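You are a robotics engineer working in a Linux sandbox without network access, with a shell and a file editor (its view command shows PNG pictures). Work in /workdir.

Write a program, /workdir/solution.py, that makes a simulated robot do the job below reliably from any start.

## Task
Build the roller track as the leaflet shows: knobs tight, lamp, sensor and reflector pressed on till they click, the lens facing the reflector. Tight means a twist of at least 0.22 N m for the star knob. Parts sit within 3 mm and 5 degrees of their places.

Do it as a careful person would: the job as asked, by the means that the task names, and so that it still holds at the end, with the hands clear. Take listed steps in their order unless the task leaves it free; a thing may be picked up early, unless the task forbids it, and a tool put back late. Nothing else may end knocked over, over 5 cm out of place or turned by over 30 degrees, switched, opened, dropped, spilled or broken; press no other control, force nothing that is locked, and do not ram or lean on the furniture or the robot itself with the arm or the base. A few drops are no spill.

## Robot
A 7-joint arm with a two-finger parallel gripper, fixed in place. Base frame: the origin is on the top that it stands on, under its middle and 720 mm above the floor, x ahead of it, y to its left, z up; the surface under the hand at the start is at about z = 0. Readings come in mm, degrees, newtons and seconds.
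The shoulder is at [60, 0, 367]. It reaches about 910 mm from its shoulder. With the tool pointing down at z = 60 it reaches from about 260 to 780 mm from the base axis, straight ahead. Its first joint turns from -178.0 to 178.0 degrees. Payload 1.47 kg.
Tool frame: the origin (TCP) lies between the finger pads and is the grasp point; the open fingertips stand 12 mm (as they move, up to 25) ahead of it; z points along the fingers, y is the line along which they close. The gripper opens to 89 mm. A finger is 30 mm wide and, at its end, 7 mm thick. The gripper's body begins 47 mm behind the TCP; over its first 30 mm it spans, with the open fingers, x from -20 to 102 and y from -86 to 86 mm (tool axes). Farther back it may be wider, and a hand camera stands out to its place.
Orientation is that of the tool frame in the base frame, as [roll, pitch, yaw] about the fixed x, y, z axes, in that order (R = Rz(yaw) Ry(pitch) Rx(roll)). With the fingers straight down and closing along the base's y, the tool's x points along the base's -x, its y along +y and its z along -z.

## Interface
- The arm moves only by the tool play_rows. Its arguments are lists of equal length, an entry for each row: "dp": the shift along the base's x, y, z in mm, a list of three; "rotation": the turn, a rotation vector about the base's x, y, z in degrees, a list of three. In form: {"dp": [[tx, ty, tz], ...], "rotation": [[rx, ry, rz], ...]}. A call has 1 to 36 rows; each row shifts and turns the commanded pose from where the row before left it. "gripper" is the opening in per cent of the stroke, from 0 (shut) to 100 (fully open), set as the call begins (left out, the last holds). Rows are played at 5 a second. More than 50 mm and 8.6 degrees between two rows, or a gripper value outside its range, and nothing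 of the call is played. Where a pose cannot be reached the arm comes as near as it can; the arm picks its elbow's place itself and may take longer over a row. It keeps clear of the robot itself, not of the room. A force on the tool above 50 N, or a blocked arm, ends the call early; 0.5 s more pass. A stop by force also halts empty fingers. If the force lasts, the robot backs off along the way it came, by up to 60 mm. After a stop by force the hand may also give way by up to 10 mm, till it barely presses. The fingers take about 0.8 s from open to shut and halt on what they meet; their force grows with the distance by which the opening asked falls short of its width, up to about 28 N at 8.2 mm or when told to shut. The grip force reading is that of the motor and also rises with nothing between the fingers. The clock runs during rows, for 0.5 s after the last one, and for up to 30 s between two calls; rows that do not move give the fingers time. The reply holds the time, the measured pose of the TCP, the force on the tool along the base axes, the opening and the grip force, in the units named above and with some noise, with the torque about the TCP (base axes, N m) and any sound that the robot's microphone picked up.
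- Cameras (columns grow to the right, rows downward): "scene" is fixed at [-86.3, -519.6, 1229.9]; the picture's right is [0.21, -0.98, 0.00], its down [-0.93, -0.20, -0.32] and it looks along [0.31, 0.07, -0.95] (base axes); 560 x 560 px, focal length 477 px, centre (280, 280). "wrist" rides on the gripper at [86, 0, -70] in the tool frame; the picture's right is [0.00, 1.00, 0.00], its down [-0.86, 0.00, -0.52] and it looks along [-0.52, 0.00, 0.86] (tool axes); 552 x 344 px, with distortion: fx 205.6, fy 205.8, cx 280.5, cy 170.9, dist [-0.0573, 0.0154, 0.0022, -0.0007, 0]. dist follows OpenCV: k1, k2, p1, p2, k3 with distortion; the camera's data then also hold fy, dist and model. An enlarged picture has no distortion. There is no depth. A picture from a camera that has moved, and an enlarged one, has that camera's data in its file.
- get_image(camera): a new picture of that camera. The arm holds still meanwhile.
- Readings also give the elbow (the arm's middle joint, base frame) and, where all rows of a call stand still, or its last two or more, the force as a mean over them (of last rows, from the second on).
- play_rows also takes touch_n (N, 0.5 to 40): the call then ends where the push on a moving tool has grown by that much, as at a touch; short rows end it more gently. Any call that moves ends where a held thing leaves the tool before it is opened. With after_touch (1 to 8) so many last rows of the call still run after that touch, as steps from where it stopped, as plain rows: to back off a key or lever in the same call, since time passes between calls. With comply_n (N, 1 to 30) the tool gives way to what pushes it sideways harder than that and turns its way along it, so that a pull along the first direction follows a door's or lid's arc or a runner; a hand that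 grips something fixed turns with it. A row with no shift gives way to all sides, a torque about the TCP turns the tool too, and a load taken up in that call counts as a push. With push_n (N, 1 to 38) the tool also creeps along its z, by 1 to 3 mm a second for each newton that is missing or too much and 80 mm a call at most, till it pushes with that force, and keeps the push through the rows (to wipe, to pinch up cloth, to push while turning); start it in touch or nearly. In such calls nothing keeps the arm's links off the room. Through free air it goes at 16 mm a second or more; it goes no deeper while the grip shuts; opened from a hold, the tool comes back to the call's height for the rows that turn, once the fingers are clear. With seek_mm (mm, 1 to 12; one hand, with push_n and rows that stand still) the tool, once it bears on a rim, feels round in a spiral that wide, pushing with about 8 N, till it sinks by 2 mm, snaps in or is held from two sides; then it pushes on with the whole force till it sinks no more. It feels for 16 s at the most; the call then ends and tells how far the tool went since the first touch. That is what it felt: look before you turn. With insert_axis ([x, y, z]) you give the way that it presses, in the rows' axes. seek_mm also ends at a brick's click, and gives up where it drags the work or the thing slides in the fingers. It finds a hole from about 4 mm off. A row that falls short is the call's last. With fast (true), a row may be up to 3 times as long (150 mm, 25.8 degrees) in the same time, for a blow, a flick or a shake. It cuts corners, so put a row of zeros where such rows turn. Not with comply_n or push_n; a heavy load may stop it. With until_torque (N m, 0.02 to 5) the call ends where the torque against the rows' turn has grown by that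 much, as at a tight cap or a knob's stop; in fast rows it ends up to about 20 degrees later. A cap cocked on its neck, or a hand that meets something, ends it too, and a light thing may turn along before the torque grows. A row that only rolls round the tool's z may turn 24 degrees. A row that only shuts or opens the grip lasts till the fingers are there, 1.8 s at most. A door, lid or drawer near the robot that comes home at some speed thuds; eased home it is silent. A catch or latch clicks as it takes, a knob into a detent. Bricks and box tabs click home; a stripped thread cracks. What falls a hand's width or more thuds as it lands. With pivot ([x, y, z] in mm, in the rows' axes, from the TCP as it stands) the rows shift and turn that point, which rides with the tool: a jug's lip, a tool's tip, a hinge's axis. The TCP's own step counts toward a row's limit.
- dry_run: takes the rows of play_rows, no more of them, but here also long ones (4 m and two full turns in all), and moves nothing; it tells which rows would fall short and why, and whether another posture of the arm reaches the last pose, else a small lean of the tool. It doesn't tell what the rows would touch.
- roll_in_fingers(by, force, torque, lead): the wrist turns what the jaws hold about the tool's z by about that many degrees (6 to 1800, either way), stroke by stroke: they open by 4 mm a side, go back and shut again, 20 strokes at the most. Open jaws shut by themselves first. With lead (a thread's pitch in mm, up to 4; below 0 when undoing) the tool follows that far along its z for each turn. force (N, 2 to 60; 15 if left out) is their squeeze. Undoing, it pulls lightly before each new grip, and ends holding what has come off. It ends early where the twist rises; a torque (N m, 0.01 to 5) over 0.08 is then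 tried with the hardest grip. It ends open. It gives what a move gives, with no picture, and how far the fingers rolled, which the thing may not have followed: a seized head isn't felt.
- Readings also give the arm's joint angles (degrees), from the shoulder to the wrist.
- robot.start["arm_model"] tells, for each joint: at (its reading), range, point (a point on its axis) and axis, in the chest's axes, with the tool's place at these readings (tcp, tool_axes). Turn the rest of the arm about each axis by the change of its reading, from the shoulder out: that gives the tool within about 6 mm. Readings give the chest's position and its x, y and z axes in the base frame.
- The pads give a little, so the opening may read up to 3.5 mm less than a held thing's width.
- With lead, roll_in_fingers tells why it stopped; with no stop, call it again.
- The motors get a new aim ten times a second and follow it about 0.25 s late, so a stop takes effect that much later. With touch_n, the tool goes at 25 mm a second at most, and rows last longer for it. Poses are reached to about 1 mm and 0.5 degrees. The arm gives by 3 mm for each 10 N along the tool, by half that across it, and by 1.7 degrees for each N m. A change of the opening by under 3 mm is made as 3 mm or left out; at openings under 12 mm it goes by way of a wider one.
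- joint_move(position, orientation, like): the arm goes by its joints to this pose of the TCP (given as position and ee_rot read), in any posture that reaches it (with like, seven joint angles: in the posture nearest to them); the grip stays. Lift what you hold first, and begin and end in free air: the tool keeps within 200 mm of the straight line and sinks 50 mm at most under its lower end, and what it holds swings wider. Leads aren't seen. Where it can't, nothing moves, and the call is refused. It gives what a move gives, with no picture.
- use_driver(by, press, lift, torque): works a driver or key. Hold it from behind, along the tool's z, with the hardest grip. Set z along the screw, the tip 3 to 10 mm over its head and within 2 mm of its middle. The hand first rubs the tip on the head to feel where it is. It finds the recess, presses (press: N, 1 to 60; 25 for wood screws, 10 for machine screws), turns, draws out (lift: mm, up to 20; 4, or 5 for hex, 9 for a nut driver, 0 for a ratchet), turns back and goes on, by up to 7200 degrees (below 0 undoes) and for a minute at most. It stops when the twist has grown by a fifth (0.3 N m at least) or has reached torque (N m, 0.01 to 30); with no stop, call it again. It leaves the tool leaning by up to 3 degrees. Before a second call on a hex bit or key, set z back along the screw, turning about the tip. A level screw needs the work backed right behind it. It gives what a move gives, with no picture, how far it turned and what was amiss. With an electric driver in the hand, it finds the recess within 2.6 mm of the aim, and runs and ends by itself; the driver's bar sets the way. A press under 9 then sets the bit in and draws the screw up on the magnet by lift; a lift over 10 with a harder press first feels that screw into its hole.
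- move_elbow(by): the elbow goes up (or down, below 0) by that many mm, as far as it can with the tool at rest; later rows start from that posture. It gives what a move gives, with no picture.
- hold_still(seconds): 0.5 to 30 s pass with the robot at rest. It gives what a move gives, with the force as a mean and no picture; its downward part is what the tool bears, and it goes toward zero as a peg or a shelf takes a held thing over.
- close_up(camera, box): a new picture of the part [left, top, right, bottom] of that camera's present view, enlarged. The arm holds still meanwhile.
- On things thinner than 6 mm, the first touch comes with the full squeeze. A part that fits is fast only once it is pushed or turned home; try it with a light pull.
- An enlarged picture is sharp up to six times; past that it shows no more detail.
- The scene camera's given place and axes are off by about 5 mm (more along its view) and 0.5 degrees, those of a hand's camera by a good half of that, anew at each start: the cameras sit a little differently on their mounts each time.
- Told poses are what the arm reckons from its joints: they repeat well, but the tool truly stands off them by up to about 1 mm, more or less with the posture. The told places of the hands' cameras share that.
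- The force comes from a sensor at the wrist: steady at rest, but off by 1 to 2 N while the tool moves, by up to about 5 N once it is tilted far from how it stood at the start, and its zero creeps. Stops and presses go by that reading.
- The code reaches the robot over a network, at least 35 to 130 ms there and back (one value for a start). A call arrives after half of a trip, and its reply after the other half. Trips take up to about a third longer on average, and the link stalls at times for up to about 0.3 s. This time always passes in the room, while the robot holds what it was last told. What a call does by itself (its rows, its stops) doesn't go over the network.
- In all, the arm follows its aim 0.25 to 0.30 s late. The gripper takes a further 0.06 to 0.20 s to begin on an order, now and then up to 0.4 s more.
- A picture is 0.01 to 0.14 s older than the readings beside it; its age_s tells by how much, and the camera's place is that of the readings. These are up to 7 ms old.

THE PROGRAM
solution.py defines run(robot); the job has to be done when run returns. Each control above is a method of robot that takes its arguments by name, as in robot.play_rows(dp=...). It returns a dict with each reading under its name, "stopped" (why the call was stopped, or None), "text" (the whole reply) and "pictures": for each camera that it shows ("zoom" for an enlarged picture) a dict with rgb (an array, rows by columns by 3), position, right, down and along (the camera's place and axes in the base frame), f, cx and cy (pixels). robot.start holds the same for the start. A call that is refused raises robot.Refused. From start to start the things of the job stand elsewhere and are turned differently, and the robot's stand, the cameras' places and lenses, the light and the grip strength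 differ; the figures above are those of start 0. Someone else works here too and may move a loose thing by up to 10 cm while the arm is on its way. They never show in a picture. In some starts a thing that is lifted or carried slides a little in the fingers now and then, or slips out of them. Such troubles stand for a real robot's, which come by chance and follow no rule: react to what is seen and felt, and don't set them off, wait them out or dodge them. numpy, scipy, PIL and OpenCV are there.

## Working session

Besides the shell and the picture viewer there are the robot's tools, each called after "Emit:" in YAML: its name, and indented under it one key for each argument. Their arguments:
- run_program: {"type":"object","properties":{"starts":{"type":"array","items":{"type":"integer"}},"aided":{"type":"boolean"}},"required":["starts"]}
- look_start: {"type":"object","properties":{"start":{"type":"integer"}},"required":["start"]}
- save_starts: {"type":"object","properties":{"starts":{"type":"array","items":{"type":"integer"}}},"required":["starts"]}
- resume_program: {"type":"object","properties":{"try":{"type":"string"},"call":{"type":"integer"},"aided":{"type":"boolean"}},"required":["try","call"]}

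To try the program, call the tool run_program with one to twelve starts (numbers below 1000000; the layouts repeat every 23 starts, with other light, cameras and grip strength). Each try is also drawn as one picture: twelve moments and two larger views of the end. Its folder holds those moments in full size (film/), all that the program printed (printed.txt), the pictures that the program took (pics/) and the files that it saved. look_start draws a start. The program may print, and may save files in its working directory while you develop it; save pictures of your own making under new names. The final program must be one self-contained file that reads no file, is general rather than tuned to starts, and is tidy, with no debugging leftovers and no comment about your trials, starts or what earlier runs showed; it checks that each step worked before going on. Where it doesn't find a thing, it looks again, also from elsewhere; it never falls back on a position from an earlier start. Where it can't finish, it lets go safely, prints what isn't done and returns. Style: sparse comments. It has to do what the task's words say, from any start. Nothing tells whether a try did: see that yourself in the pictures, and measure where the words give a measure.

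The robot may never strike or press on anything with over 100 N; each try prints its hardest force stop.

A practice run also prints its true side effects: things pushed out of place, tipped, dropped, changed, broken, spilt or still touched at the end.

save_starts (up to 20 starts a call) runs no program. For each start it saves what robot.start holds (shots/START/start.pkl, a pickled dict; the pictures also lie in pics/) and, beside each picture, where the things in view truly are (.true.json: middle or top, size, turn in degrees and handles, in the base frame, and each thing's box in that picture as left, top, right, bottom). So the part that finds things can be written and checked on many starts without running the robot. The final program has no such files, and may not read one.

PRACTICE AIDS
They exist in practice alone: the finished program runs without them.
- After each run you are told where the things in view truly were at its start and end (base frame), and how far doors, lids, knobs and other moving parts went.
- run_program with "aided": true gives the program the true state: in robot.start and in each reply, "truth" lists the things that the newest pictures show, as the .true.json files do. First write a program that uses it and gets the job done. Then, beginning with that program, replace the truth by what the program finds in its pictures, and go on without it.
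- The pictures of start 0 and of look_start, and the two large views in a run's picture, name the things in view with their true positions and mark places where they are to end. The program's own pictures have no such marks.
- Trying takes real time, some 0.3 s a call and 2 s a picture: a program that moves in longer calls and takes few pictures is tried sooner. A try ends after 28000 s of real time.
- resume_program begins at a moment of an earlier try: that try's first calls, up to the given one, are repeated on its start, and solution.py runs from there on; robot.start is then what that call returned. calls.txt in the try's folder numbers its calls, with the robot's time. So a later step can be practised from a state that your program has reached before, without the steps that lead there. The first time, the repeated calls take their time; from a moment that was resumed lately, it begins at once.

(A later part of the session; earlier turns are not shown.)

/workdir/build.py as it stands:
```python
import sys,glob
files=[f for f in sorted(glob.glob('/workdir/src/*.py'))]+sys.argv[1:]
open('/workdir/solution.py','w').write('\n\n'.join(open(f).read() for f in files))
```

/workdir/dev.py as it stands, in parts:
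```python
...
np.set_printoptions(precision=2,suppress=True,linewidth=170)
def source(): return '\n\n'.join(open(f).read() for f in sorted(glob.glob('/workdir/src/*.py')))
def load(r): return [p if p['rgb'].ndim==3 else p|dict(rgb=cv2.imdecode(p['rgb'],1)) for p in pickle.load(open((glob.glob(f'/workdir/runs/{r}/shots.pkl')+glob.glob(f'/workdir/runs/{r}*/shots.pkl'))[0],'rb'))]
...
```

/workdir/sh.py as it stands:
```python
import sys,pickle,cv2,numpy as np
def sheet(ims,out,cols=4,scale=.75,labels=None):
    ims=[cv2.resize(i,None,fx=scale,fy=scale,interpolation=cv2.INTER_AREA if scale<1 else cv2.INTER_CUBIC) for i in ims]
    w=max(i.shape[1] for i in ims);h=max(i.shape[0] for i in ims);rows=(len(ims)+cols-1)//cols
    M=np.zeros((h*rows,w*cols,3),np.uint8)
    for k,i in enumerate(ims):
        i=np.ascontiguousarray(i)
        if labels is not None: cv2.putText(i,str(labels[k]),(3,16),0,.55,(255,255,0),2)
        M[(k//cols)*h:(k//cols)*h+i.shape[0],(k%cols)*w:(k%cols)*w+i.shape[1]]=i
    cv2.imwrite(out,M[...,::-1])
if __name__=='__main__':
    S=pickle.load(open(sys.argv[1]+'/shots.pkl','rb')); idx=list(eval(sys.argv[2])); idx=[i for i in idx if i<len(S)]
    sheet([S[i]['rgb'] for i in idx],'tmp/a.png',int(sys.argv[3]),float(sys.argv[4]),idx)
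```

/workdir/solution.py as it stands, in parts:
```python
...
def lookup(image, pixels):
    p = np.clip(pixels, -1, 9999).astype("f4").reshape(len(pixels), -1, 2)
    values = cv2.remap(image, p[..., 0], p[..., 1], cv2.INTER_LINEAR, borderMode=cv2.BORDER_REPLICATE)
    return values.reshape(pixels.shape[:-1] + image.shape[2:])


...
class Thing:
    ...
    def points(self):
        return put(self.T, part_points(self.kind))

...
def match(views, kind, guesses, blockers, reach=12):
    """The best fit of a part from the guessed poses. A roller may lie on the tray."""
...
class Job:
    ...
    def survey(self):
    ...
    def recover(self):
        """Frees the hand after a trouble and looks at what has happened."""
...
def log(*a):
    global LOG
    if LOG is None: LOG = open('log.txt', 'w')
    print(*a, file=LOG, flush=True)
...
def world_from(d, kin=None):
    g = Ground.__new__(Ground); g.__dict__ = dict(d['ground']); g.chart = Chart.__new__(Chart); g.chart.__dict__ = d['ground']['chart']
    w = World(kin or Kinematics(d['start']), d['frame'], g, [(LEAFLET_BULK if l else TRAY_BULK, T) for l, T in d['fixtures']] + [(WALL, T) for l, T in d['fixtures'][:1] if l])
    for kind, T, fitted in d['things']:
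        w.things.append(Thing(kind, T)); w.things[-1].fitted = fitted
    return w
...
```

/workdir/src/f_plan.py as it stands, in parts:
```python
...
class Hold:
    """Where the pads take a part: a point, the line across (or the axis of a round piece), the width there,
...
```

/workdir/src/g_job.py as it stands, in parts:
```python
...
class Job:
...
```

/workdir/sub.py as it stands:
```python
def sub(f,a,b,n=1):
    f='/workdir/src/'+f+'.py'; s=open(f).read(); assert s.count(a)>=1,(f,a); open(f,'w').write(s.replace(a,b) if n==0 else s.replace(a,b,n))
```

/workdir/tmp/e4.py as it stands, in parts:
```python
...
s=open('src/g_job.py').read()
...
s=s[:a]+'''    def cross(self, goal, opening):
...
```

```bash
cd /workdir; sed -n 321,620p src/g_job.py
```

```text
            log(f"  grasp {thing.kind} cost {grasp.cost:.1f} hold {grasp.hold.centre} open {grasp.opening} direct {grasp.direct} z {grasp.T[:3, 2].round(2)} rest {grasp.rest[1]}")
            if looks and row_count(arm.T, grasp.above, 12) < 1.6:
                break
            self.travel(grasp.above, grasp.opening)
            if not self.sight(thing):
                thing.sure, doubts = doubts > 0, doubts + 1
        return grasp

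    def take(self, thing, grasp):
        arm, thing.sure = self.arm, False
        thing.failed.append(grasp.T)
        if row_count(arm.T, grasp.above, 12) > 1.6:
            self.travel(grasp.above, grasp.opening)
        self.move([grasp.above], 15, opening=grasp.opening)
        arm.follow([between(grasp.above, grasp.T, 0.4)], 12, touch_n=6) or arm.follow([grasp.T], 12, touch_n=6)
        short = norm(arm.T[:3, 3] - grasp.T[:3, 3])
        if grasp.hold.style == "scrape" and not arm.state["stopped"]:
            arm.follow([shifted(arm.T, -7 * Z)], 1.5, touch_n=2)
        if short > (3 if grasp.direct else 9):
            raise Trouble("the fingers met something")
        arm.grip(0)
        if not grasp.hold.least < arm.width < grasp.hold.width + 12:
            arm.grip(grasp.opening)
            raise Trouble(f"the fingers missed the {thing.kind}")
        self.held, self.grasp, self.in_hand = thing, grasp, shifted(grasp.in_hand, Z * short * (short > 2))

    def lift(self, *shifts):
        """Lifts the held part; if it is caught, lets go of it where it was."""
        arm = self.arm
        path = [shifted(arm.T, shift) for shift in (0, *shifts)]
        stop = arm.follow(path[1:], 12, touch_n=12)
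        self.check_grip()
        if stop or norm(np.array(arm.state["torque"])) > 0.5:
            arm.follow([T for T in path[::-1] if T[2, 3] < arm.T[2, 3] + 2] or path[:1], 8, touch_n=15)
            self.release()
            raise Trouble("a part is caught")

    def pick(self, thing, target=None):
        """Takes a thing up; tells whether it can be fitted at the target in that grip."""
        grasp = self.approach(thing, target)
        self.take(thing, grasp)
        self.lift(*grasp.lift)
        thing.failed.clear()
        self.inspect()
        return grasp.direct

    def release(self, spare=12):
        arm = self.arm
        self.held.T, self.held = arm.T @ self.in_hand, None
        arm.grip(self.grasp.hold.width + spare)
        arm.follow([shifted(arm.T, -60 * arm.T[:3, 2])], 18)

    def park(self):
        """Sets the held part down on the bare table, upright or a turn nearer to it."""
        arm, thing, ground = self.arm, self.held, self.world.ground
        for _ in range(3):
            plan = self.world.parking(thing, self.in_hand, self.grasp)
            if plan is None:
                break
            T, place = plan
            log(f"  park {thing.kind} at {place[:3, 3].round()} up {place[2, :3].round(1)} z {T[:3, 2].round(2)}")
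            self.focus = place[:3, 3]
            thing.bad_places.append(place)
            self.travel(shifted(T, 50 * Z))
            self.inspect()
            T = tool_poses(thing.kind, self.in_hand, place)[0]
            self.move([shifted(T, 50 * Z)], 10)
            arm.follow([shifted(T, -16 * Z)], 8, touch_n=4)
            self.check_grip()
            above = arm.T[2, 3] - T[2, 3]
            if above < 12 + 15 * (self.grasp.hold.style == "rough"):
                self.release(20 if abs(T[2, 1]) < 0.7 else 6)
                thing.T, thing.sure = place, self.grasp.rest[1] == 0 and abs(above) < 3
                return
            ground.unknown |= ground.chart.covered([(thing.bulk, place)], [10], 40)
            ground.explain([])
            self.move([shifted(T, 90 * Z)], 14)
        raise Trouble(f"there is no room to set the {thing.kind} down")

    def recover(self, step):
        """Frees the hand after a trouble and looks at what has happened."""
        arm, place = self.arm, self.focus
        if self.is_lost():
            self.world.things.remove(self.held)
            self.held = None
        if self.held:
            self.lift(Z * np.clip(150 - arm.T[2, 3], 1, 50))
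            self.inspect()
            self.park()
        elif arm.T[2, 3] < 140:
            arm.follow([shifted(arm.T, -50 * arm.T[:3, 2])], 12, touch_n=12)
        self.look_round(place, step)

    # ------------------------------------------------------------ fitting

    def lower(self, step):
        """Sets the held part onto its place, feeling for the way in."""
        arm, world, thing = self.arm, self.world, self.held
        target = world.frame @ step.place
        self.focus = target[:3, 3]
        cost, T = world.seating(thing, self.in_hand, self.grasp.hold.width, target, arm.joints[6])
        if cost == np.inf:
            raise Trouble(f"the {thing.kind} can't be fitted in this grip")
        self.travel(shifted(T, (step.lead_in + 22) * Z))
        for nudge in NUDGES:
            self.inspect()
            T = min(tool_poses(thing.kind, self.in_hand, target @ flat(*nudge)), key=lambda V: row_count(V, arm.T, 1e3))
            if world.posture(T) is None:
                break
            self.move([shifted(T, (step.lead_in + 14) * Z)], 10)
            arm.follow([shifted(T, -5 * Z)], 3, touch_n=4)
            log("  touch", (arm.T @ self.in_hand)[:3, 3] - target[:3, 3])
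            if arm.T[2, 3] - T[2, 3] > step.rest + 2.5:
                arm.push(7, 8, comply_n=1)
                log("  felt", (arm.T @ self.in_hand)[:3, 3] - target[:3, 3])
            self.check_grip()
            if arm.T[2, 3] - T[2, 3] < step.rest + 3:
                return
            self.lift((T[2, 3] + step.lead_in + 22 - arm.T[2, 3]) * Z)
        raise Trouble(f"the {thing.kind} won't go on")

    def is_fast(self):
        """Tries the held part with a light pull."""
        arm = self.arm
        arm.rows([Z] * 4)
        stop = arm.rows([Z] * 5, touch_n=3)
        arm.wait()
        log("  pull", arm.force, stop)
        return arm.force[2] < -2.2

    def press(self):
        arm = self.arm
        for force in (12, 19, 25, 31, 37):
            if any("snap" in sound or "click" in sound for sound in arm.sounds):
                return
            arm.push(force, 8)
        if not arm.sounds and not self.is_fast():
            raise Trouble(f"the {self.held.kind} doesn't click on")

    def twist_home(self, axis):
        """Turns a seated knob on in small steps, till it is well tight or the pads begin to ride over its lobes; gives the twist."""
        arm, width, twists, peak = self.arm, self.arm.width, [0, 0], 0
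        for count in range(14):
            arm.swivel(axis, 3, 3)
            twists.append(arm.twist)
            level = np.median(twists[-3:])
            peak = max(peak, level)
            if level > 1.6 * TIGHT or arm.width > width + 0.8 or (count > 4 and level < 0.07):
                break
        log("  twists", twists[2:], arm.width)
        return peak

    def tighten(self, step):
        """Screws the held knob down, stroke by stroke."""
        arm = self.arm
        target = self.world.frame @ step.place
        axis = target[:3, 3]
        start, span = self.world.stroke(self.held, self.grasp.in_hand, shifted(target, 1.5 * Z))
        if not span:
            raise Trouble("there is no room to turn the knob")

        def turned():
            return (heading(start[:3, 0]) - heading(arm.T[:3, 0]) + 45) % 360 - 45

        arm.swivel(axis, span - turned(), 8, push_n=5, comply_n=2, insert_axis=[0, 0, -1], until_torque=0.2)
        seated, twists = False, []
        for _ in range(int(360 * (THREAD + 2) / span) + 5):
            used = turned()
            if used > span - 42 or twists:
                arm.grip(44)
                arm.swivel(axis, -60 * round(used / 60), 22, fast=True)
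                used -= 60 * round(used / 60)
                arm.follow([flat(*axis[:2], 0, -used) @ flat(*-axis[:2]) @ start], 10)
                arm.grip(0)
                if not 26 < arm.width < 37:
                    raise Trouble("the knob came off")
            if seated:
                twists.append(self.twist_home(axis))
                if twists[-1] > 1.3 * TIGHT or sum(t > 1.1 * TIGHT for t in twists) > 1:
                    return
                seated = twists[-1] > 0.1
            else:
                if SHORT: return  #dbg
                seated = arm.swivel(axis, span - used, 8, span / 360, until_torque=0.12) or arm.twist > 0.1
                log(f"  turned from {used:.0f} twist {arm.twist} width {arm.width} {seated}")
        raise Trouble("the knob doesn't get tight")

    def choose(self, step):
        """The loose part that is best taken for a step."""
        world, best, worst = self.world, None, np.inf
        things = sorted(world.loose(step.kind), key=lambda t: norm(t.centre - self.arm.T[:3, 3]))
        if not things:
            raise Trouble(f"the {step.kind} isn't in sight")
        for thing in [t for t in things if world.in_frame(t)] or things:
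            grasp = len(things) > 1 and world.grasp(thing, world.frame @ step.place, worst=min(worst, 12))
            cost = grasp.cost if grasp else 50 + len(thing.failed)
            if cost < worst:
                best, worst = thing, cost - 2
        return best

    def retake(self, thing, target):
        """Grips a part that is on its place but may not be fast; a knob, where a stroke begins."""
        grasp = self.approach(thing, target)
        if thing.kind == "star knob":
            start = self.world.stroke(thing, grasp.in_hand, target)[0]
            yaw = 60 * round(wrap(heading(start[:3, 0]) - heading(grasp.T[:3, 0])) / 60)
            grasp.T = flat(*thing.centre[:2], 0, yaw) @ flat(*-thing.centre[:2]) @ grasp.T
        self.take(thing, grasp)

    def install(self, step):
        world, target = self.world, self.world.frame @ step.place
        thing, fastened = self.choose(step), step.kind == "star knob" or step.kind in CLICKING
        self.focus = thing.centre
        self.make_sure(thing)
        self.arm.sounds.clear()
        if not step.holds(inv(world.frame) @ thing.T):
            for _ in range(6):
                if self.pick(thing, target):
                    break
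                self.park()
            else:
                raise Trouble(f"there is no grip for fitting the {step.kind}")
            self.arm.sounds.clear()
            self.lower(step)
        elif fastened:
            self.retake(thing, target)
        if fastened:
            self.tighten(step) if step.kind == "star knob" else self.press()
        if self.held:
            self.release()
        step.thing, thing.fitted, thing.T = thing, True, target
        self.confirm(step, [self.close_view(thing)])

    def clear_frame(self, step):
        """Takes away what lies in or on the frame; one part for this step can stay."""
        inside = sorted(filter(self.world.in_frame, self.world.loose()), key=lambda t: t.kind == step.kind)
        for thing in inside:
            if (thing is not inside[-1] or thing.kind != step.kind) and self.world.in_frame(thing):
                self.pick(thing)
                self.park()

    def review(self):
        views = self.frame_views()
        for step in self.steps:
            self.confirm(step, views)

    def build(self):
        if not self.world:  #dbg
            self.survey()
        troubles, troubled = collections.Counter(), False
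        while True:
            step = next((step for step in self.steps if not step.thing), None)
            try:
                if troubled:
                    self.recover(step)
                if not troubled: checkpoint(self, sum(bool(s.thing) for s in self.steps))  #dbg
                if step is None:
                    return self.review()
                self.clear_frame(step)
                self.install(step)
                troubled = False
            except Trouble as trouble:
                log("TROUBLE", trouble)
                troubles[step] += 1
                troubled = True
                if troubles[step] > 8:
                    raise

    def finish(self):
        """Lets go of whatever is held and lifts the hand clear."""
        arm = self.arm
        if self.held:
            arm.follow([shifted(arm.T, -arm.T[2, 3] * Z)], 10, touch_n=4)
            self.release()
        arm.follow([shifted(arm.T, Z * max(220 - arm.T[2, 3], 0))], 25)


def run(robot):
    job = Job(robot)
    try:
        job.build()
    except (Trouble, robot.Refused) as trouble:
        left = [step.kind for step in job.steps if not step.thing]
        print(f"Stopped, because {trouble}. Not fitted: {', '.join(left)}.")
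    job.finish()
```

```bash
cd /workdir; python3 - <<'E'
from sub import sub
sub('f_plan','''    + [Hold((x, 0, 3), Y, 44, (8, 4), 2 + abs(x) / 12) for x in (0, 30, -30)]
''','')
E
cat t38.py; OMP_NUM_THREADS=1 timeout 500 python3 t38.py 2>&1 | tail -30; grep -n "STEP 7\|STEP 6" runs/022_start30/log.txt; sed -n 490,500p runs/022_start30/calls.txt | cut -c1-200
```

```text
from t30 import *
w=world_from(pickle.load(open('runs/022_start30/state07.pkl','rb'))); th=w.loose('guide rail')[0]; kind=th.kind; rng=np.random.default_rng(0)
th.T=flat(455.6,-268,0,-87)@resting(kind,unit((0,19,40))); target=w.frame@leaflet_steps()[7].place
for n in range(5):
    t=time.time(); g=w.grasp(th,target); print(th.centre,th.T[2,:3],g and (round(g.cost-RIGHTING*g.rest[1],1),g.hold.style,g.hold.centre,g.T[:3,2],g.opening,g.rest,g.direct,put(g.T,hand_points(round(g.hold.width)))[:,2].min()),round(time.time()-t))
    if g is None or g.direct: break
    plan=w.parking(th,g.in_hand,g); print('  park',plan and (plan[0][:3,3],plan[0][:3,2],put(plan[0],hand_points(round(g.hold.width)))[:,2].min()),round(time.time()-t))
    th.T=come_to_rest(kind,plan[1],rng)
[ 455.6  -268.      2.21] [ 0.   -0.43 -0.9 ] (np.float64(24.1), 'scrape', array([30. ,  0. ,  5.5]), array([ 0.19,  0.11, -0.98]), 54, (array([ 0.  , -0.76,  0.65]), 1.5), False, np.float64(-1.4749134521877103)) 5
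  park (array([547.56, 241.45,  37.21]), array([ 0.13, -0.89, -0.44]), np.float64(-0.2391785020266397)) 10
[522.13 212.11  22.  ] [0. 1. 0.] (np.float64(8.5), 'flat', array([ 0. , 12. ,  1.5]), array([ 0., -0., -1.]), 25, (array([ 0.  , -0.77, -0.64]), 0.5), False, np.float64(26.00000000795233)) 0
  park (array([502.53, 205.72,  39.74]), array([-0.  , -0.64, -0.77]), np.float64(15.492462434208978)) 4
[503.61 184.1   11.  ] [ 0. -0.  1.] (np.float64(1.3), 'flat', array([  0., -20.,  14.]), array([-0.,  0., -1.]), 26, (array([-0., -0., -1.]), 0), np.True_, np.float64(8.985002507515535)) 0
328:STEP 6 guide rail calls 229 t 380.1
494:STEP 7 guide rail calls 345 t 627.6
490 1060.0 s hold_still
491 1060.0 s close_up
492 1064.0 s play_rows
493 1065.0 s move_elbow
494 1066.1 s hold_still
495 1066.1 s close_up
496 1097.9 s play_rows
```

```bash
cd /workdir; cat > tmp/res.py <<'E'
RESUME='/workdir/runs/022_start30/state07.pkl'
SHORT=True
_inst = Job.install
def _install(self, step):
    if sum(bool(s.thing) for s in self.steps) > 7: raise RuntimeError('done')
    _inst(self, step)
Job.install = _install
E
python3 build.py tmp/res.py
```

```text
(no output)
```

Emit:
resume_program:
  try: "022_start30"
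  call: 495
  aided: true

```text
start 30: the program ran to its end; ended at 1373 s after 137 calls; force stops 0; side effects: none; picture: runs/024_start30/film.png
truly, at the start (base frame, mm): steel roller middle [245.0, 95.0, 21.0], turned -90.0 degrees; steel roller middle [245.0, 33.0, 21.0], turned -90.0 degrees; steel roller middle [245.0, -29.0, 21.0], turned -90.0 degrees; steel roller middle [401.0, 95.0, 21.0], turned -90.0 degrees; steel roller middle [401.0, 33.0, 21.0], turned -90.0 degrees; brake roller middle [401.0, -29.0, 21.0], turned -90.0 degrees; guide rail middle [440.0, -229.0, 11.0], turned -84.0 degrees; guide rail middle [449.0, -622.0, 11.0], turned -88.0 degrees; end stop middle [283.0, -388.0, 23.0], turned 52.0 degrees; star knob middle [90.0, -289.0, 18.0], turned 7.0 degrees; star knob middle [139.0, -720.0, 18.0], turned 147.0 degrees; star knob middle [215.0, -607.0, 18.0], turned 34.0 degrees; star knob middle [130.0, -445.0, 18.0], turned 37.0 degrees; light sensor middle [121.0, -774.0, 25.0], turned 66.0 degrees; reflector middle [135.0, -579.0, 27.0], turned -62.0 degrees; signal lamp middle [594.0, -513.0, 26.0], turned 135.0 degrees
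truly, at the end (base frame, mm): steel roller middle [283.0, -367.0, 44.0], turned -90.0 degrees; steel roller middle [283.0, -263.0, 44.0], turned -90.0 degrees; steel roller middle [283.0, -211.0, 44.0], turned -90.0 degrees; steel roller middle [284.0, -159.0, 44.0], turned -90.0 degrees; steel roller middle [284.0, -317.0, 44.0], turned -90.0 degrees; brake roller middle [284.0, -419.0, 44.0], turned -90.0 degrees; guide rail middle [539.0, 179.0, 3.0], turned 89.0 degrees; guide rail middle [363.0, -291.0, 63.0], turned -90.0 degrees; end stop middle [44.0, -410.0, 23.0], turned -15.0 degrees; star knob middle [90.0, -289.0, 18.0], turned 7.0 degrees; star knob middle [139.0, -720.0, 18.0], turned 147.0 degrees; star knob middle [215.0, -607.0, 18.0], turned 34.0 degrees; star knob middle [130.0, -445.0, 18.0], turned 37.0 degrees; light sensor middle [121.0, -774.0, 25.0], turned 66.0 degrees; reflector middle [135.0, -579.0, 27.0], turned -62.0 degrees; signal lamp middle [594.0, -513.0, 26.0], turned 135.0 degrees
FAILED error("OpenCV(4.12.0) /io/opencv/modules/imgproc/src/imgwarp.cpp:1713: error: (-215:Assertion failed) dst.cols < SHRT_MAX && dst.rows < SHRT_MAX && src.cols < SHRT_MAX && src.rows < SHRT_MAX in functi 7
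```

```bash
cd /workdir; cut -c1-250 runs/024_start30/log.txt | grep -v '# picture' | tail -120
```

```text
    . 1219.8 hold_  {'seconds': 0.5} p[511.8 140.8 101.4] r[-171.9 -0.2 0.3] F[0.4 -0.06 -0.55] T[0.03 0.06 0.01] w66.9/0.0 q[17 23 -1 129 19 26 -1]  
  sight guide rail [510.8 156.7   1.2] moved [-0.6 -0.8  0.3  0.   0.   0.1] score 0.90
  grasp guide rail cost 53.1 hold [0.  0.  5.5] open 67 direct False z [-0.    0.14 -0.99] rest 1.5
    . 1221.5 play_ [-0.9 -0.0 0.9] {'gripper': 75.3} p[511.2 140.6 102.8] r[-171.8 0.3 0.3] F[0.4 -0.1 -0.8] T[0.02 0.05 0.0] w66.9/0.0 q[17 23 -1 129 19 27 -1]  
    . 1223.4 play_ [-0.3 4.5 -30.2] {'touch_n': 6} p[511.0 145.2 72.6] r[-171.9 -0.1 -0.2] F[0.8 -0.4 0.0] T[0.05 0.1 0.03] w66.9/0.1 q[17 28 0 129 21 22 -2]  
    . 1225.9 play_ [-0.1 6.3 -44.5] {'touch_n': 6} p[510.6 151.4 27.5] r[-171.6 -0.3 0.2] F[0.6 -0.4 -0.2] T[0.06 0.08 0.02] w66.9/0.1 q[15 36 3 126 23 16 -4]  
    . 1227.6 play_ [0.0 0.0 -7.0] {'touch_n': 2} p[510.7 151.3 24.5] r[-171.7 -0.3 0.2] F[0.1 -0.2 0.2] T[-0.01 0.03 0.01] w66.9/0.1 q[15 36 3 126 23 16 -4] stopped in row 6: the force on the tool changed by as much as was asked; the commanded pose n
    . 1229.5 play_ [0.0 0.0 0.0] {'gripper': 0.0} p[511.1 151.8 26.8] r[-171.5 -0.1 0.5] F[0.95 -0.49 2.98] T[0.03 0.36 0.03] w46.1/22.9 q[15 36 3 126 23 17 -5]  
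    . 1233.1 play_ [0.0 0.0 75.0] {'touch_n': 12} p[509.6 151.1 99.0] r[-171.6 0.0 0.5] F[0.1 -0.2 -2.3] T[0.01 0.01 0.0] w46.1/23.0 q[17 24 0 129 19 26 0]  
    . 1234.2 hold_  {'seconds': 0.5} p[509.7 151.1 98.8] r[-171.6 0.0 0.5] F[0.19 -0.23 -2.13] T[0.01 0.02 0.01] w46.1/22.5 q[17 24 0 129 19 26 0]  
  hand#13 H0 0.0 -0.4 -2.8 -0.2 0.93
  park guide rail at [528. 247.  31.] up [ 0.   0.8 -0.7] z [ 0.45 -0.77 -0.45]
    . 1237.9 play_ [12.1 107.5 -12.8] {} p[522.2 258.9 86.0] r[116.8 0.0 30.3] F[0.6 -1.6 -2.8] T[0.04 -0.01 0.04] w46.1/22.7 q[76 60 -32 95 -34 63 46]  
    . 1239.0 move_  {'by': 200} p[522.7 259.4 86.5] r[116.6 -0.3 30.3] F[0.5 -1.4 -3.2] T[-0.03 -0.04 0.04] w46.1/22.2 q[65 56 -18 94 -46 70 53]  {'out of reach approached as far as the arm can': 'row 1'}
    . 1240.0 hold_  {'seconds': 0.5} p[522.3 258.8 86.2] r[116.6 -0.2 30.3] F[0.79 -1.39 -2.81] T[0.04 0.02 0.01] w46.1/22.9 q[65 56 -18 94 -46 70 53]  
  hand#14 H0 0.0 0.3 1.6 0.3 0.94
    . 1241.0 play_ [-1.2 1.1 0.5] {} p[520.8 260.3 86.7] r[116.6 -0.2 29.8] F[0.6 -1.6 -2.6] T[0.06 0.01 0.04] w46.1/22.4 q[65 56 -18 93 -46 70 52]  
    . 1243.8 play_ [0.3 -0.4 -66.0] {'touch_n': 4} p[521.1 260.5 42.2] r[116.6 0.0 30.0] F[1.3 -1.3 -2.4] T[0.04 0.05 -0.05] w46.1/22.7 q[64 62 -17 89 -45 69 54] stopped in row 9: the force on the tool changed by as much as was asked; the commanded p
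    . 1244.8 play_ [0.0 0.0 0.0] {'gripper': 57.8} p[521.6 259.8 43.0] r[116.7 0.1 30.0] F[1.28 -2.22 0.51] T[0.09 0.12 0.0] w50.9/0.0 q[64 62 -17 89 -45 68 54]  
    . 1246.6 play_ [-26.8 46.4 27.0] {} p[494.4 306.8 69.1] r[116.6 0.0 29.9] F[1.0 -2.2 -0.4] T[0.07 -0.03 -0.08] w51.2/0.1 q[67 61 -15 85 -42 76 53]  
    . 1251.0 play_ [39.0 -91.6 94.8] {'gripper': 100.0} p[533.0 215.1 163.8] r[-179.9 -0.2 -87.9] F[0.6 -0.1 -0.2] T[0.0 0.07 -0.01] w89.0/0.1 q[41 23 -17 116 10 42 106]  
    . 1252.0 hold_  {'seconds': 0.5} p[533.2 215.0 163.9] r[180.0 -0.2 -87.8] F[0.5 0.1 -0.37] T[-0.01 0.06 0.0] w89.0/0.1 q[41 23 -17 116 10 42 106]  
    . 1256.1 play_ [21.6 36.5 -0.0] {'gripper': 100.0} p[554.4 251.4 163.7] r[179.9 0.3 27.0] F[0.6 -0.5 -0.6] T[0.06 0.08 0.01] w89.0/0.2 q[23 28 5 107 -3 45 2]  
    . 1257.1 hold_  {'seconds': 0.5} p[554.6 251.4 164.0] r[179.9 0.2 26.8] F[0.77 -0.18 -0.4] T[0.03 0.09 0.0] w89.0/0.1 q[23 28 5 107 -3 45 2]  
    . 1261.2 play_ [-41.8 4.2 -0.1] {'gripper': 100.0} p[512.8 255.6 163.8] r[179.9 0.1 142.0] F[0.7 0.3 -0.6] T[-0.05 0.09 0.0] w89.0/0.0 q[4 25 27 116 -16 42 -101]  
    . 1262.0 move_  {'by': 200} p[512.8 255.8 163.7] r[179.9 0.0 141.9] F[0.7 0.2 -0.6] T[-0.04 0.08 0.01] w89.0/0.0 q[4 25 27 116 -16 42 -101]  {'out of reach approached as far as the arm can': 'row 1'}
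    . 1263.1 hold_  {'seconds': 0.5} p[512.8 255.8 163.7] r[179.9 0.0 141.9] F[0.64 0.21 -0.57] T[-0.03 0.09 0.01] w89.0/0.1 q[4 25 27 116 -16 42 -101]  
   lump guide rail [542. 224.   2.] up [-0.01 -0.38 -0.92] fill 0.81 score 0.83 others [(0.82, 2), (0.58, 0), (0.57, 0), (0.53, 0)]
   lump guide rail [587. 249.   2.] up [-0.01 -0.38 -0.93] fill 0.71 score 0.73 others [(0.53, 0), (0.37, 2), (0.37, 1), (0.28, 0.5)]
  examined guide rail [542.1 223.6   2. ] up [-0.01 -0.38 -0.92] yaw 30 [0.83, 0.73]
  grasp guide rail cost 53.6 hold [0.  0.  5.5] open 67 direct False z [-0.08  0.13 -0.99] rest 1.5
    . 1275.3 play_ [37.9 -46.3 -60.7] {'gripper': 75.3} p[550.8 209.9 103.9] r[-171.4 0.2 30.0] F[0.6 -0.2 -0.5] T[0.02 0.08 0.02] w66.9/0.0 q[13 33 8 112 7 37 -16]  
    . 1276.3 hold_  {'seconds': 0.5} p[550.7 209.9 104.1] r[-171.4 0.1 30.1] F[0.52 -0.11 -0.45] T[0.02 0.06 0.01] w66.9/0.0 q[13 33 8 112 7 37 -16]  
  sight guide rail [542.3 224.2   2. ] moved [ 0.5 -0.4  0.2 -0.  -0.  -0. ] score 0.88
  grasp guide rail cost 52.8 hold [0.  0.  5.5] open 67 direct False z [-0.08  0.13 -0.99] rest 1.5
    . 1278.2 play_ [0.2 0.2 -1.1] {'gripper': 75.3} p[550.8 209.9 103.2] r[-171.4 0.1 30.1] F[0.8 0.2 -0.2] T[-0.03 0.1 0.02] w66.9/0.1 q[13 33 8 112 7 37 -16]  
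    . 1280.2 play_ [-2.2 4.0 -29.9] {'touch_n': 6} p[549.4 213.4 72.9] r[-171.4 0.2 29.6] F[0.4 0.0 -0.1] T[-0.01 0.06 0.02] w66.9/0.0 q[15 37 6 111 8 34 -16]  
    . 1282.6 play_ [-4.3 6.2 -44.1] {'touch_n': 6} p[544.5 219.5 28.5] r[-171.5 0.6 30.0] F[0.6 -0.2 -0.3] T[0.03 0.08 0.01] w66.9/0.0 q[16 43 6 110 8 29 -16]  
    . 1284.5 play_ [0.0 0.0 -7.0] {'touch_n': 2} p[545.0 220.2 24.3] r[-171.6 0.6 29.9] F[0.6 -0.2 0.3] T[0.01 0.11 0.01] w66.9/0.0 q[16 44 6 109 8 29 -16] stopped in row 6: the force on the tool changed by as much as was asked; the commanded pose no
    . 1286.1 play_ [0.0 0.0 0.0] {'gripper': 0.0} p[545.6 220.3 26.9] r[-171.7 0.3 30.1] F[0.4 -0.67 3.96] T[0.03 0.03 0.01] w46.1/22.6 q[16 44 6 110 8 29 -16]  
    . 1289.7 play_ [0.0 0.0 75.0] {'touch_n': 12} p[544.5 219.6 99.3] r[-171.7 0.4 30.1] F[0.2 0.0 -2.5] T[-0.02 0.01 0.01] w46.1/22.7 q[16 33 7 112 8 37 -15]  
    . 1290.8 hold_  {'seconds': 0.5} p[544.7 219.6 99.2] r[-171.7 0.3 30.1] F[0.22 -0.08 -2.49] T[0.02 0.02 0.0] w46.1/22.3 q[16 33 7 112 8 37 -15]  
  hand#19 H0 0.0 -0.4 -2.3 0.3 0.95
  park guide rail at [514. 180.  31.] up [ 0.   0.8 -0.7] z [ 0.89 -0.   -0.45]
    . 1308.8 play_ [-43.9 -39.3 -13.0] {} p[500.9 180.9 85.5] r[116.6 0.1 89.8] F[1.5 -2.0 -1.5] T[0.13 0.18 0.29] w46.1/22.6 q[97 79 -47 148 24 -48 -19]  
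    . 1310.4 move_  {'by': 200} p[500.6 180.1 86.2] r[116.8 0.2 89.5] F[2.0 -1.9 -1.6] T[0.12 0.21 0.27] w46.1/22.2 q[59 59 -15 142 39 -68 -66]  {'out of reach approached as far as the arm can': 'row 1'}
    . 1311.4 hold_  {'seconds': 0.5} p[500.4 180.0 85.9] r[116.9 0.2 89.6] F[1.85 -1.93 -1.52] T[0.11 0.21 0.26] w46.1/22.5 q[59 59 -15 142 39 -68 -66]  
  hand#20 H0 0.0 0.2 0.8 0.1 0.98
    . 1312.4 play_ [-0.4 0.3 0.7] {} p[500.4 180.1 86.4] r[116.3 -0.1 89.6] F[1.5 -1.8 -1.3] T[0.11 0.21 0.26] w46.1/22.5 q[59 59 -15 141 39 -69 -65]  
    . 1315.2 play_ [-0.4 0.2 -65.8] {'touch_n': 4} p[500.2 180.4 42.2] r[116.7 0.3 89.6] F[1.4 -1.7 0.5] T[0.09 0.3 0.25] w46.1/22.1 q[58 68 -14 135 40 -70 -63] stopped in row 9: the force on the tool changed by as much as was asked; the commanded po
    . 1316.2 play_ [0.0 0.0 0.0] {'gripper': 57.8} p[501.1 180.5 43.0] r[116.8 0.4 89.6] F[2.11 -1.66 1.96] T[0.07 0.3 0.27] w50.9/0.2 q[58 68 -14 135 40 -69 -63]  
    . 1317.9 play_ [-53.6 0.6 27.1] {} p[446.1 181.9 69.9] r[116.7 0.3 89.6] F[1.5 -1.3 0.2] T[0.09 0.13 0.2] w51.2/0.0 q[63 62 -10 145 46 -73 -62]  
    . 1320.9 play_ [58.4 15.6 94.0] {'gripper': 100.0} p[504.5 196.0 163.3] r[179.9 0.0 136.2] F[0.6 0.3 -0.4] T[-0.04 0.08 0.0] w89.0/0.1 q[65 23 -42 124 23 41 -129]  
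    . 1322.0 move_  {'by': 200} p[504.7 196.6 163.3] r[179.9 0.0 136.1] F[0.7 -0.1 -0.3] T[0.01 0.1 0.0] w89.0/0.0 q[53 20 -30 124 16 39 -124]  {'out of reach approached as far as the arm can': 'row 1'}
    . 1323.0 hold_  {'seconds': 0.5} p[504.7 196.7 163.2] r[179.9 0.0 136.1] F[0.75 -0.12 -0.25] T[0.0 0.1 0.0] w89.0/0.0 q[54 20 -30 124 16 39 -124]  
    . 1327.0 play_ [41.1 -7.4 0.7] {'gripper': 100.0} p[545.9 189.6 163.5] r[-180.0 -0.2 21.6] F[0.3 0.4 -0.3] T[-0.06 0.03 0.0] w89.0/0.1 q[65 32 -48 115 33 47 -22]  
    . 1328.2 move_  {'by': 200} p[546.0 189.5 163.5] r[-180.0 -0.2 21.7] F[0.6 0.1 -0.1] T[-0.02 0.07 0.01] w89.0/0.0 q[51 26 -31 116 20 43 -14]  {'out of reach approached as far as the arm can': 'row 1'}
    . 1329.2 hold_  {'seconds': 0.5} p[545.8 189.2 163.2] r[-180.0 -0.2 21.7] F[0.54 0.16 -0.16] T[-0.02 0.07 0.01] w89.0/0.0 q[51 26 -31 116 20 43 -14]  
    . 1333.3 play_ [-24.9 -34.0 0.7] {'gripper': 100.0} p[521.0 155.1 163.3] r[-179.8 0.2 -94.3] F[0.8 0.3 -0.7] T[-0.05 0.1 0.01] w89.0/0.0 q[70 28 -54 123 34 44 89]  
    . 1334.5 move_  {'by': 200} p[520.7 155.5 163.4] r[-179.8 0.2 -94.1] F[0.9 -0.2 -0.3] T[0.02 0.11 0.0] w89.0/0.0 q[54 21 -36 124 20 40 99]  {'out of reach approached as far as the arm can': 'row 1'}
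    . 1335.6 hold_  {'seconds': 0.5} p[520.7 155.2 163.3] r[-179.8 0.2 -94.2] F[0.85 -0.13 -0.33] T[0.0 0.11 0.0] w89.0/0.1 q[54 21 -37 124 20 40 98]  
   lump guide rail [539. 178.   2.] up [-0.   -0.37 -0.93] fill 0.83 score 0.98 others [(0.89, 2), (0.59, 0), (0.56, 0), (0.47, 0)]
   lump guide rail [538. 141.   2.] up [ 0.   -0.37 -0.93] fill 0.82 score 0.90 others [(0.48, 0), (0.46, 2), (0.43, 0), (0.38, 1)]
  examined guide rail [539.  177.8   1.6] up [-0.   -0.37 -0.93] yaw 89 [0.98, 0.9]
  grasp guide rail cost 52.8 hold [0.  0.  5.5] open 67 direct False z [-0.14  0.   -0.99] rest 1.5
    . 1346.2 play_ [33.5 22.4 -60.5] {'gripper': 75.3} p[554.8 177.4 104.0] r[172.2 -0.1 -90.6] F[1.0 0.4 0.1] T[-0.08 0.11 0.0] w66.9/0.1 q[45 39 -28 106 27 50 92]  
    . 1347.2 move_  {'by': 200} p[554.1 177.3 102.4] r[172.3 0.0 -90.6] F[0.8 0.0 -0.4] T[0.0 0.12 0.0] w66.9/0.0 q[37 36 -20 107 19 47 96]  {'out of reach approached as far as the arm can': 'row 1'}
    . 1348.2 hold_  {'seconds': 0.5} p[554.3 177.4 102.6] r[172.3 0.0 -90.6] F[0.69 0.09 -0.5] T[-0.01 0.1 0.0] w66.9/0.0 q[37 36 -20 107 20 47 96]  
  sight guide rail [538.3 178.4   1.6] moved [ 0.6 -0.7  0.3 -0.  -0.  -0.1] score 0.84
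  grasp guide rail cost 52.8 hold [0.  0.  5.5] open 67 direct False z [-0.14  0.   -0.99] rest 1.5
    . 1349.9 play_ [-0.8 0.8 0.2] {'gripper': 75.3} p[554.3 178.8 102.7] r[171.9 0.2 -90.6] F[0.4 -0.1 -0.2] T[0.01 0.05 0.0] w66.9/0.0 q[37 36 -19 107 20 48 96]  
    . 1351.8 play_ [-4.9 -0.5 -29.6] {'touch_n': 6} p[548.7 177.5 73.2] r[172.3 0.0 -91.1] F[0.4 0.2 -0.6] T[-0.04 0.06 0.01] w66.9/0.1 q[36 39 -18 108 21 44 96]  
    . 1354.3 play_ [-5.4 0.9 -44.7] {'touch_n': 6} p[543.5 179.0 28.2] r[172.2 0.0 -90.6] F[0.1 -0.1 -0.4] T[0.0 0.01 0.01] w66.9/0.2 q[35 45 -16 107 23 39 94]  
    . 1356.2 play_ [0.0 0.0 -7.0] {'touch_n': 2} p[543.2 178.7 24.0] r[172.3 0.0 -90.6] F[-0.1 0.3 0.4] T[-0.06 -0.01 0.0] w66.9/0.0 q[35 45 -16 107 23 38 94] stopped in row 7: the force on the tool changed by as much as was asked; the commanded pose
    . 1357.8 play_ [0.0 0.0 0.0] {'gripper': 0.0} p[544.9 178.7 26.4] r[172.4 -0.1 -90.7] F[1.66 0.43 2.2] T[-0.16 -0.07 0.04] w46.4/22.2 q[35 45 -16 107 23 38 94]  
    . 1361.5 play_ [0.0 0.0 75.0] {'touch_n': 12} p[543.7 179.4 98.8] r[172.2 -0.1 -90.7] F[0.5 -0.1 -2.7] T[0.01 0.06 0.0] w46.4/22.6 q[38 36 -19 109 19 46 97]  
    . 1362.5 hold_  {'seconds': 0.5} p[543.5 179.2 98.8] r[172.2 -0.1 -90.7] F[0.54 -0.01 -2.71] T[0.0 0.08 0.0] w46.4/22.6 q[38 35 -19 109 19 46 97]  
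  hand#25 H0 0.0 -0.2 -2.2 -0.1 0.98
  park guide rail at [575. 164.  31.] up [ 0.   0.8 -0.7] z [ 0.77 -0.45 -0.45]
Traceback (most recent call last):
  File "solution.py", line 2243, in run
    job.build()
    ~~~~~~~~~^^
  File "solution.py", line 2137, in build
    self.install(step)
    ~~~~~~~~~~~~^^^^^^
  File "solution.py", line 2256, in _install
    _inst(self, step)
    ~~~~~^^^^^^^^^^^^
  File "solution.py", line 2097, in install
    self.park()
    ~~~~~~~~~^^
  File "solution.py", line 1941, in park
    self.travel(shifted(T, 50 * Z))
    ~~~~~~~~~~~^^^^^^^^^^^^^^^^^^^^
  File "solution.py", line 1829, in travel
    if self.arm.is_wound or not self.cross(goal, opening) or self.arm.is_wound:
                                ~~~~~~~~~~^^^^^^^^^^^^^^^
  File "solution.py", line 1808, in cross
    path = self.world.route(arm.T, arm.joints[6], goal, load, self.world.bodies(self.held))
  File "solution.py", line 1546, in route
    if np.any(margins(poses) < np.minimum(needed, (16, berth))):
              ~~~~~~~^^^^^^^
  File "solution.py", line 1530, in margins
    return np.array([min(clearance(points, bodies, 16), points[:, 2].min(), 16 - self.intrusion(points) / 4),
                                                                                 ~~~~~~~~~~~~~~^^^^^^^^
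  File "solution.py", line 1265, in intrusion
    return max(0.0, (self.ground.chart.at(self.ground.clutter, points) - points[:, 2]).max())
                     ~~~~~~~~~~~~~~~~~~~~^^^^^^^^^^^^^^^^^^^^^^^^^^^^^
  File "solution.py", line 636, in at
    return lookup(grid.astype("f4"), (points[..., :2] - self.origin) / self.cell)
  File "solution.py", line 401, in lookup
    values = cv2.remap(image, p[..., 0], p[..., 1], cv2.INTER_LINEAR, borderMode=cv2.BORDER_REPLICATE)
cv2.error: OpenCV(4.12.0) /io/opencv/modules/imgproc/src/imgwarp.cpp:1713: error: (-215:Assertion failed) dst.cols < SHRT_MAX && dst.rows < SHRT_MAX && src.cols < SHRT_MAX && src.rows < SHRT_MAX in function 'remap'


    . 1368.2 play_ [0.0 0.0 -98.8] {'touch_n': 4} p[543.2 179.0 26.7] r[172.2 -0.1 -90.7] F[0.3 0.2 -2.2] T[-0.03 0.02 0.0] w46.1/22.3 q[35 45 -16 107 23 39 94] stopped in row 10: the force on the tool changed by as much as was asked; the commanded p
    . 1369.2 play_ [0.0 0.0 0.0] {'gripper': 64.5} p[543.3 179.0 26.8] r[172.2 -0.1 -90.7] F[0.2 0.02 -0.87] T[0.0 0.03 0.0] w57.6/0.0 q[35 45 -16 107 23 39 94]  
    . 1370.9 play_ [8.1 0.0 59.4] {} p[551.9 179.3 86.3] r[172.2 -0.1 -90.7] F[0.4 0.2 -0.6] T[-0.04 0.06 0.0] w57.6/0.0 q[36 38 -19 107 20 46 96]  
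    . 1373.1 play_ [0.0 0.0 133.7] {} p[551.2 179.2 220.4] r[172.2 -0.1 -90.7] F[0.2 0.0 -0.9] T[0.0 0.03 0.0] w57.6/0.0 q[39 24 -23 105 13 62 101]  
```

```bash
cd /workdir; python3 - <<'E'
from sub import sub
sub('d_find','''        return lookup(grid.astype("f4"), (points[..., :2] - self.origin) / self.cell)''',
'''        cells = np.moveaxis((points[..., :2] - self.origin) / self.cell, -1, 0)[::-1]
        return ndimage.map_coordinates(grid, cells, "f4", order=1, mode="nearest")''')
sub('g_job','''        if not self.world:  #dbg
            self.survey()
        troubles, troubled = collections.Counter(), False
        while True:
            step = next((step for step in self.steps if not step.thing), None)
            try:
                if troubled:
                    self.recover(step)
''','''        troubles, troubled = collections.Counter(), False
        while True:
            step = next((step for step in self.steps if not step.thing), None)
            try:
                if self.world is None:
                    self.survey()
                elif troubled:
                    self.recover(step)
''')
sub('g_job','''            except Trouble as trouble:
                log("TROUBLE", trouble)
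''','''            except (Trouble, self.arm.robot.Refused) as trouble:
                log("TROUBLE", trouble)
''')
E
cat > final.py <<'E'
import glob,re,sys
out=[]
for f in sorted(glob.glob('/workdir/src/*.py')):
    if 'z_dbg' in f: continue
    lines=[l for l in open(f).read().rstrip('\n').split('\n') if not re.match(r'\s*(log|show|trace|record|checkpoint)\(',l) and '#dbg' not in l]
    out.append('\n'.join(lines))
s='\n\n\n'.join(out)+'\n'
s=s.replace('except (Trouble, self.arm.robot.Refused) as trouble:\n                troubles','except (Trouble, self.arm.robot.Refused):\n                troubles')
open(sys.argv[1] if len(sys.argv)>1 else '/workdir/solution.py','w').write(s)
compile(s,'s','exec'); print(s.count('\n'),'lines; long:',sum(len(l)>130 for l in s.split('\n')))
E
python3 final.py tmp/final.py; python3 -m pyflakes tmp/final.py 2>&1 | head; cat tmp/inj.py; cat dev.py | head -60
```

```text
2132 lines; long: 14
python3.13: No module named pyflakes
INJECT = {'guide rail': 0, 'star knob': 2, 'end stop': 1, 'reflector': 1, 'light sensor': 1, 'signal lamp': 1}
SHORT = True
import glob,pickle,numpy as np,cv2
from sh import sheet
np.set_printoptions(precision=2,suppress=True,linewidth=170)
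def source(): return '\n\n'.join(open(f).read() for f in sorted(glob.glob('/workdir/src/*.py')))
def load(r): return [p if p['rgb'].ndim==3 else p|dict(rgb=cv2.imdecode(p['rgb'],1)) for p in pickle.load(open((glob.glob(f'/workdir/runs/{r}/shots.pkl')+glob.glob(f'/workdir/runs/{r}*/shots.pkl'))[0],'rb'))]
for f in sorted(glob.glob('/workdir/src/*.py')): exec(compile(open(f).read(),f,'exec'))
def draw(v,items,k=1,blockers=()):
    im=cv2.resize(v.rgb,None,fx=k,fy=k,interpolation=cv2.INTER_CUBIC).copy()
    for shape,T in items:
        eye=put(inv(T),v.eye); P,_,_,_,_,con=shape.outline(eye,5*norm(eye-shape.centre)/v.f/k); P=put(T,P)
        ok=~v.hidden(P,blockers)&(put(inv(v.T),P)[:,2]>20); uv=(v.project(P[ok])+.5)*k-.5
        for (a,b),c in zip(uv,con[ok]):
            if 0<=a<im.shape[1] and 0<=b<im.shape[0]: cv2.circle(im,(int(a*16),int(b*16)),12,(0,255,0) if c else (255,0,255),-1,cv2.LINE_AA,4)
    return im
from truth import TRUTH, frame_of
def views_of(r):
    out=[]
    for p in load(r):
        v=View(p,p.get('mount'),p['tool'],p['width']); v.table=p.get('table',np.zeros(3)); out.append(v)
    return out
def true_pose(n,x,y,z,yaw):
    if 'roller' in n: return flat(x,y,z,yaw+90)
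    if n=='light sensor': return flat(x,y,0,yaw)@pose((0,-2.5,0))
    return flat(x,y,0,yaw)
def crop(v,items,centre,half=90,size=300,blockers=()):
    s=v.f/norm(v.eye-centre); k=size/(2*half*s); c=(v.project(centre)+.5)*k-.5
    im=draw(v,items,k,blockers); return cv2.getRectSubPix(im,(size,size),(float(c[0]),float(c[1])))
class Lazy:
    def __init__(self,run): self.S=pickle.load(open(f'/workdir/runs/{run}/shots.pkl','rb'))
    def __getitem__(self,k):
        if isinstance(k,slice): return [self[i] for i in range(*k.indices(len(self.S)))]
        p=self.S[k]; v=View(p|dict(rgb=cv2.imdecode(p['rgb'],1)),p['mount'],p['tool'],p['width']); v.table=p['table']; return v
```

```bash
cd /workdir; python3 - <<'E'
from sub import sub
sub('g_job','''                if self.world is None:
                    self.survey()''','''                if not self.surveyed:
                    self.survey()''')
sub('g_job','''        self.world = None
        self.held''','''        self.world, self.surveyed = None, False
        self.held''')
sub('g_job','''        self.hunt(views, world.middle, 640)

    def hunt''','''        self.surveyed = True
        self.hunt(views, world.middle, 640)

    def hunt''')
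sub('z_dbg','''    job.world = world_from(d, job.kin)''','''    job.world = world_from(d, job.kin); job.surveyed = True''')
E
python3 build.py; tail -5 solution.py
```

```text
    except Exception as e:
        log(traceback.format_exc()); print('FAILED', repr(e)[:200], sum(bool(s.thing) for s in job.steps))
    try: job.finish()
    except Exception: log(traceback.format_exc())
    dump()
```

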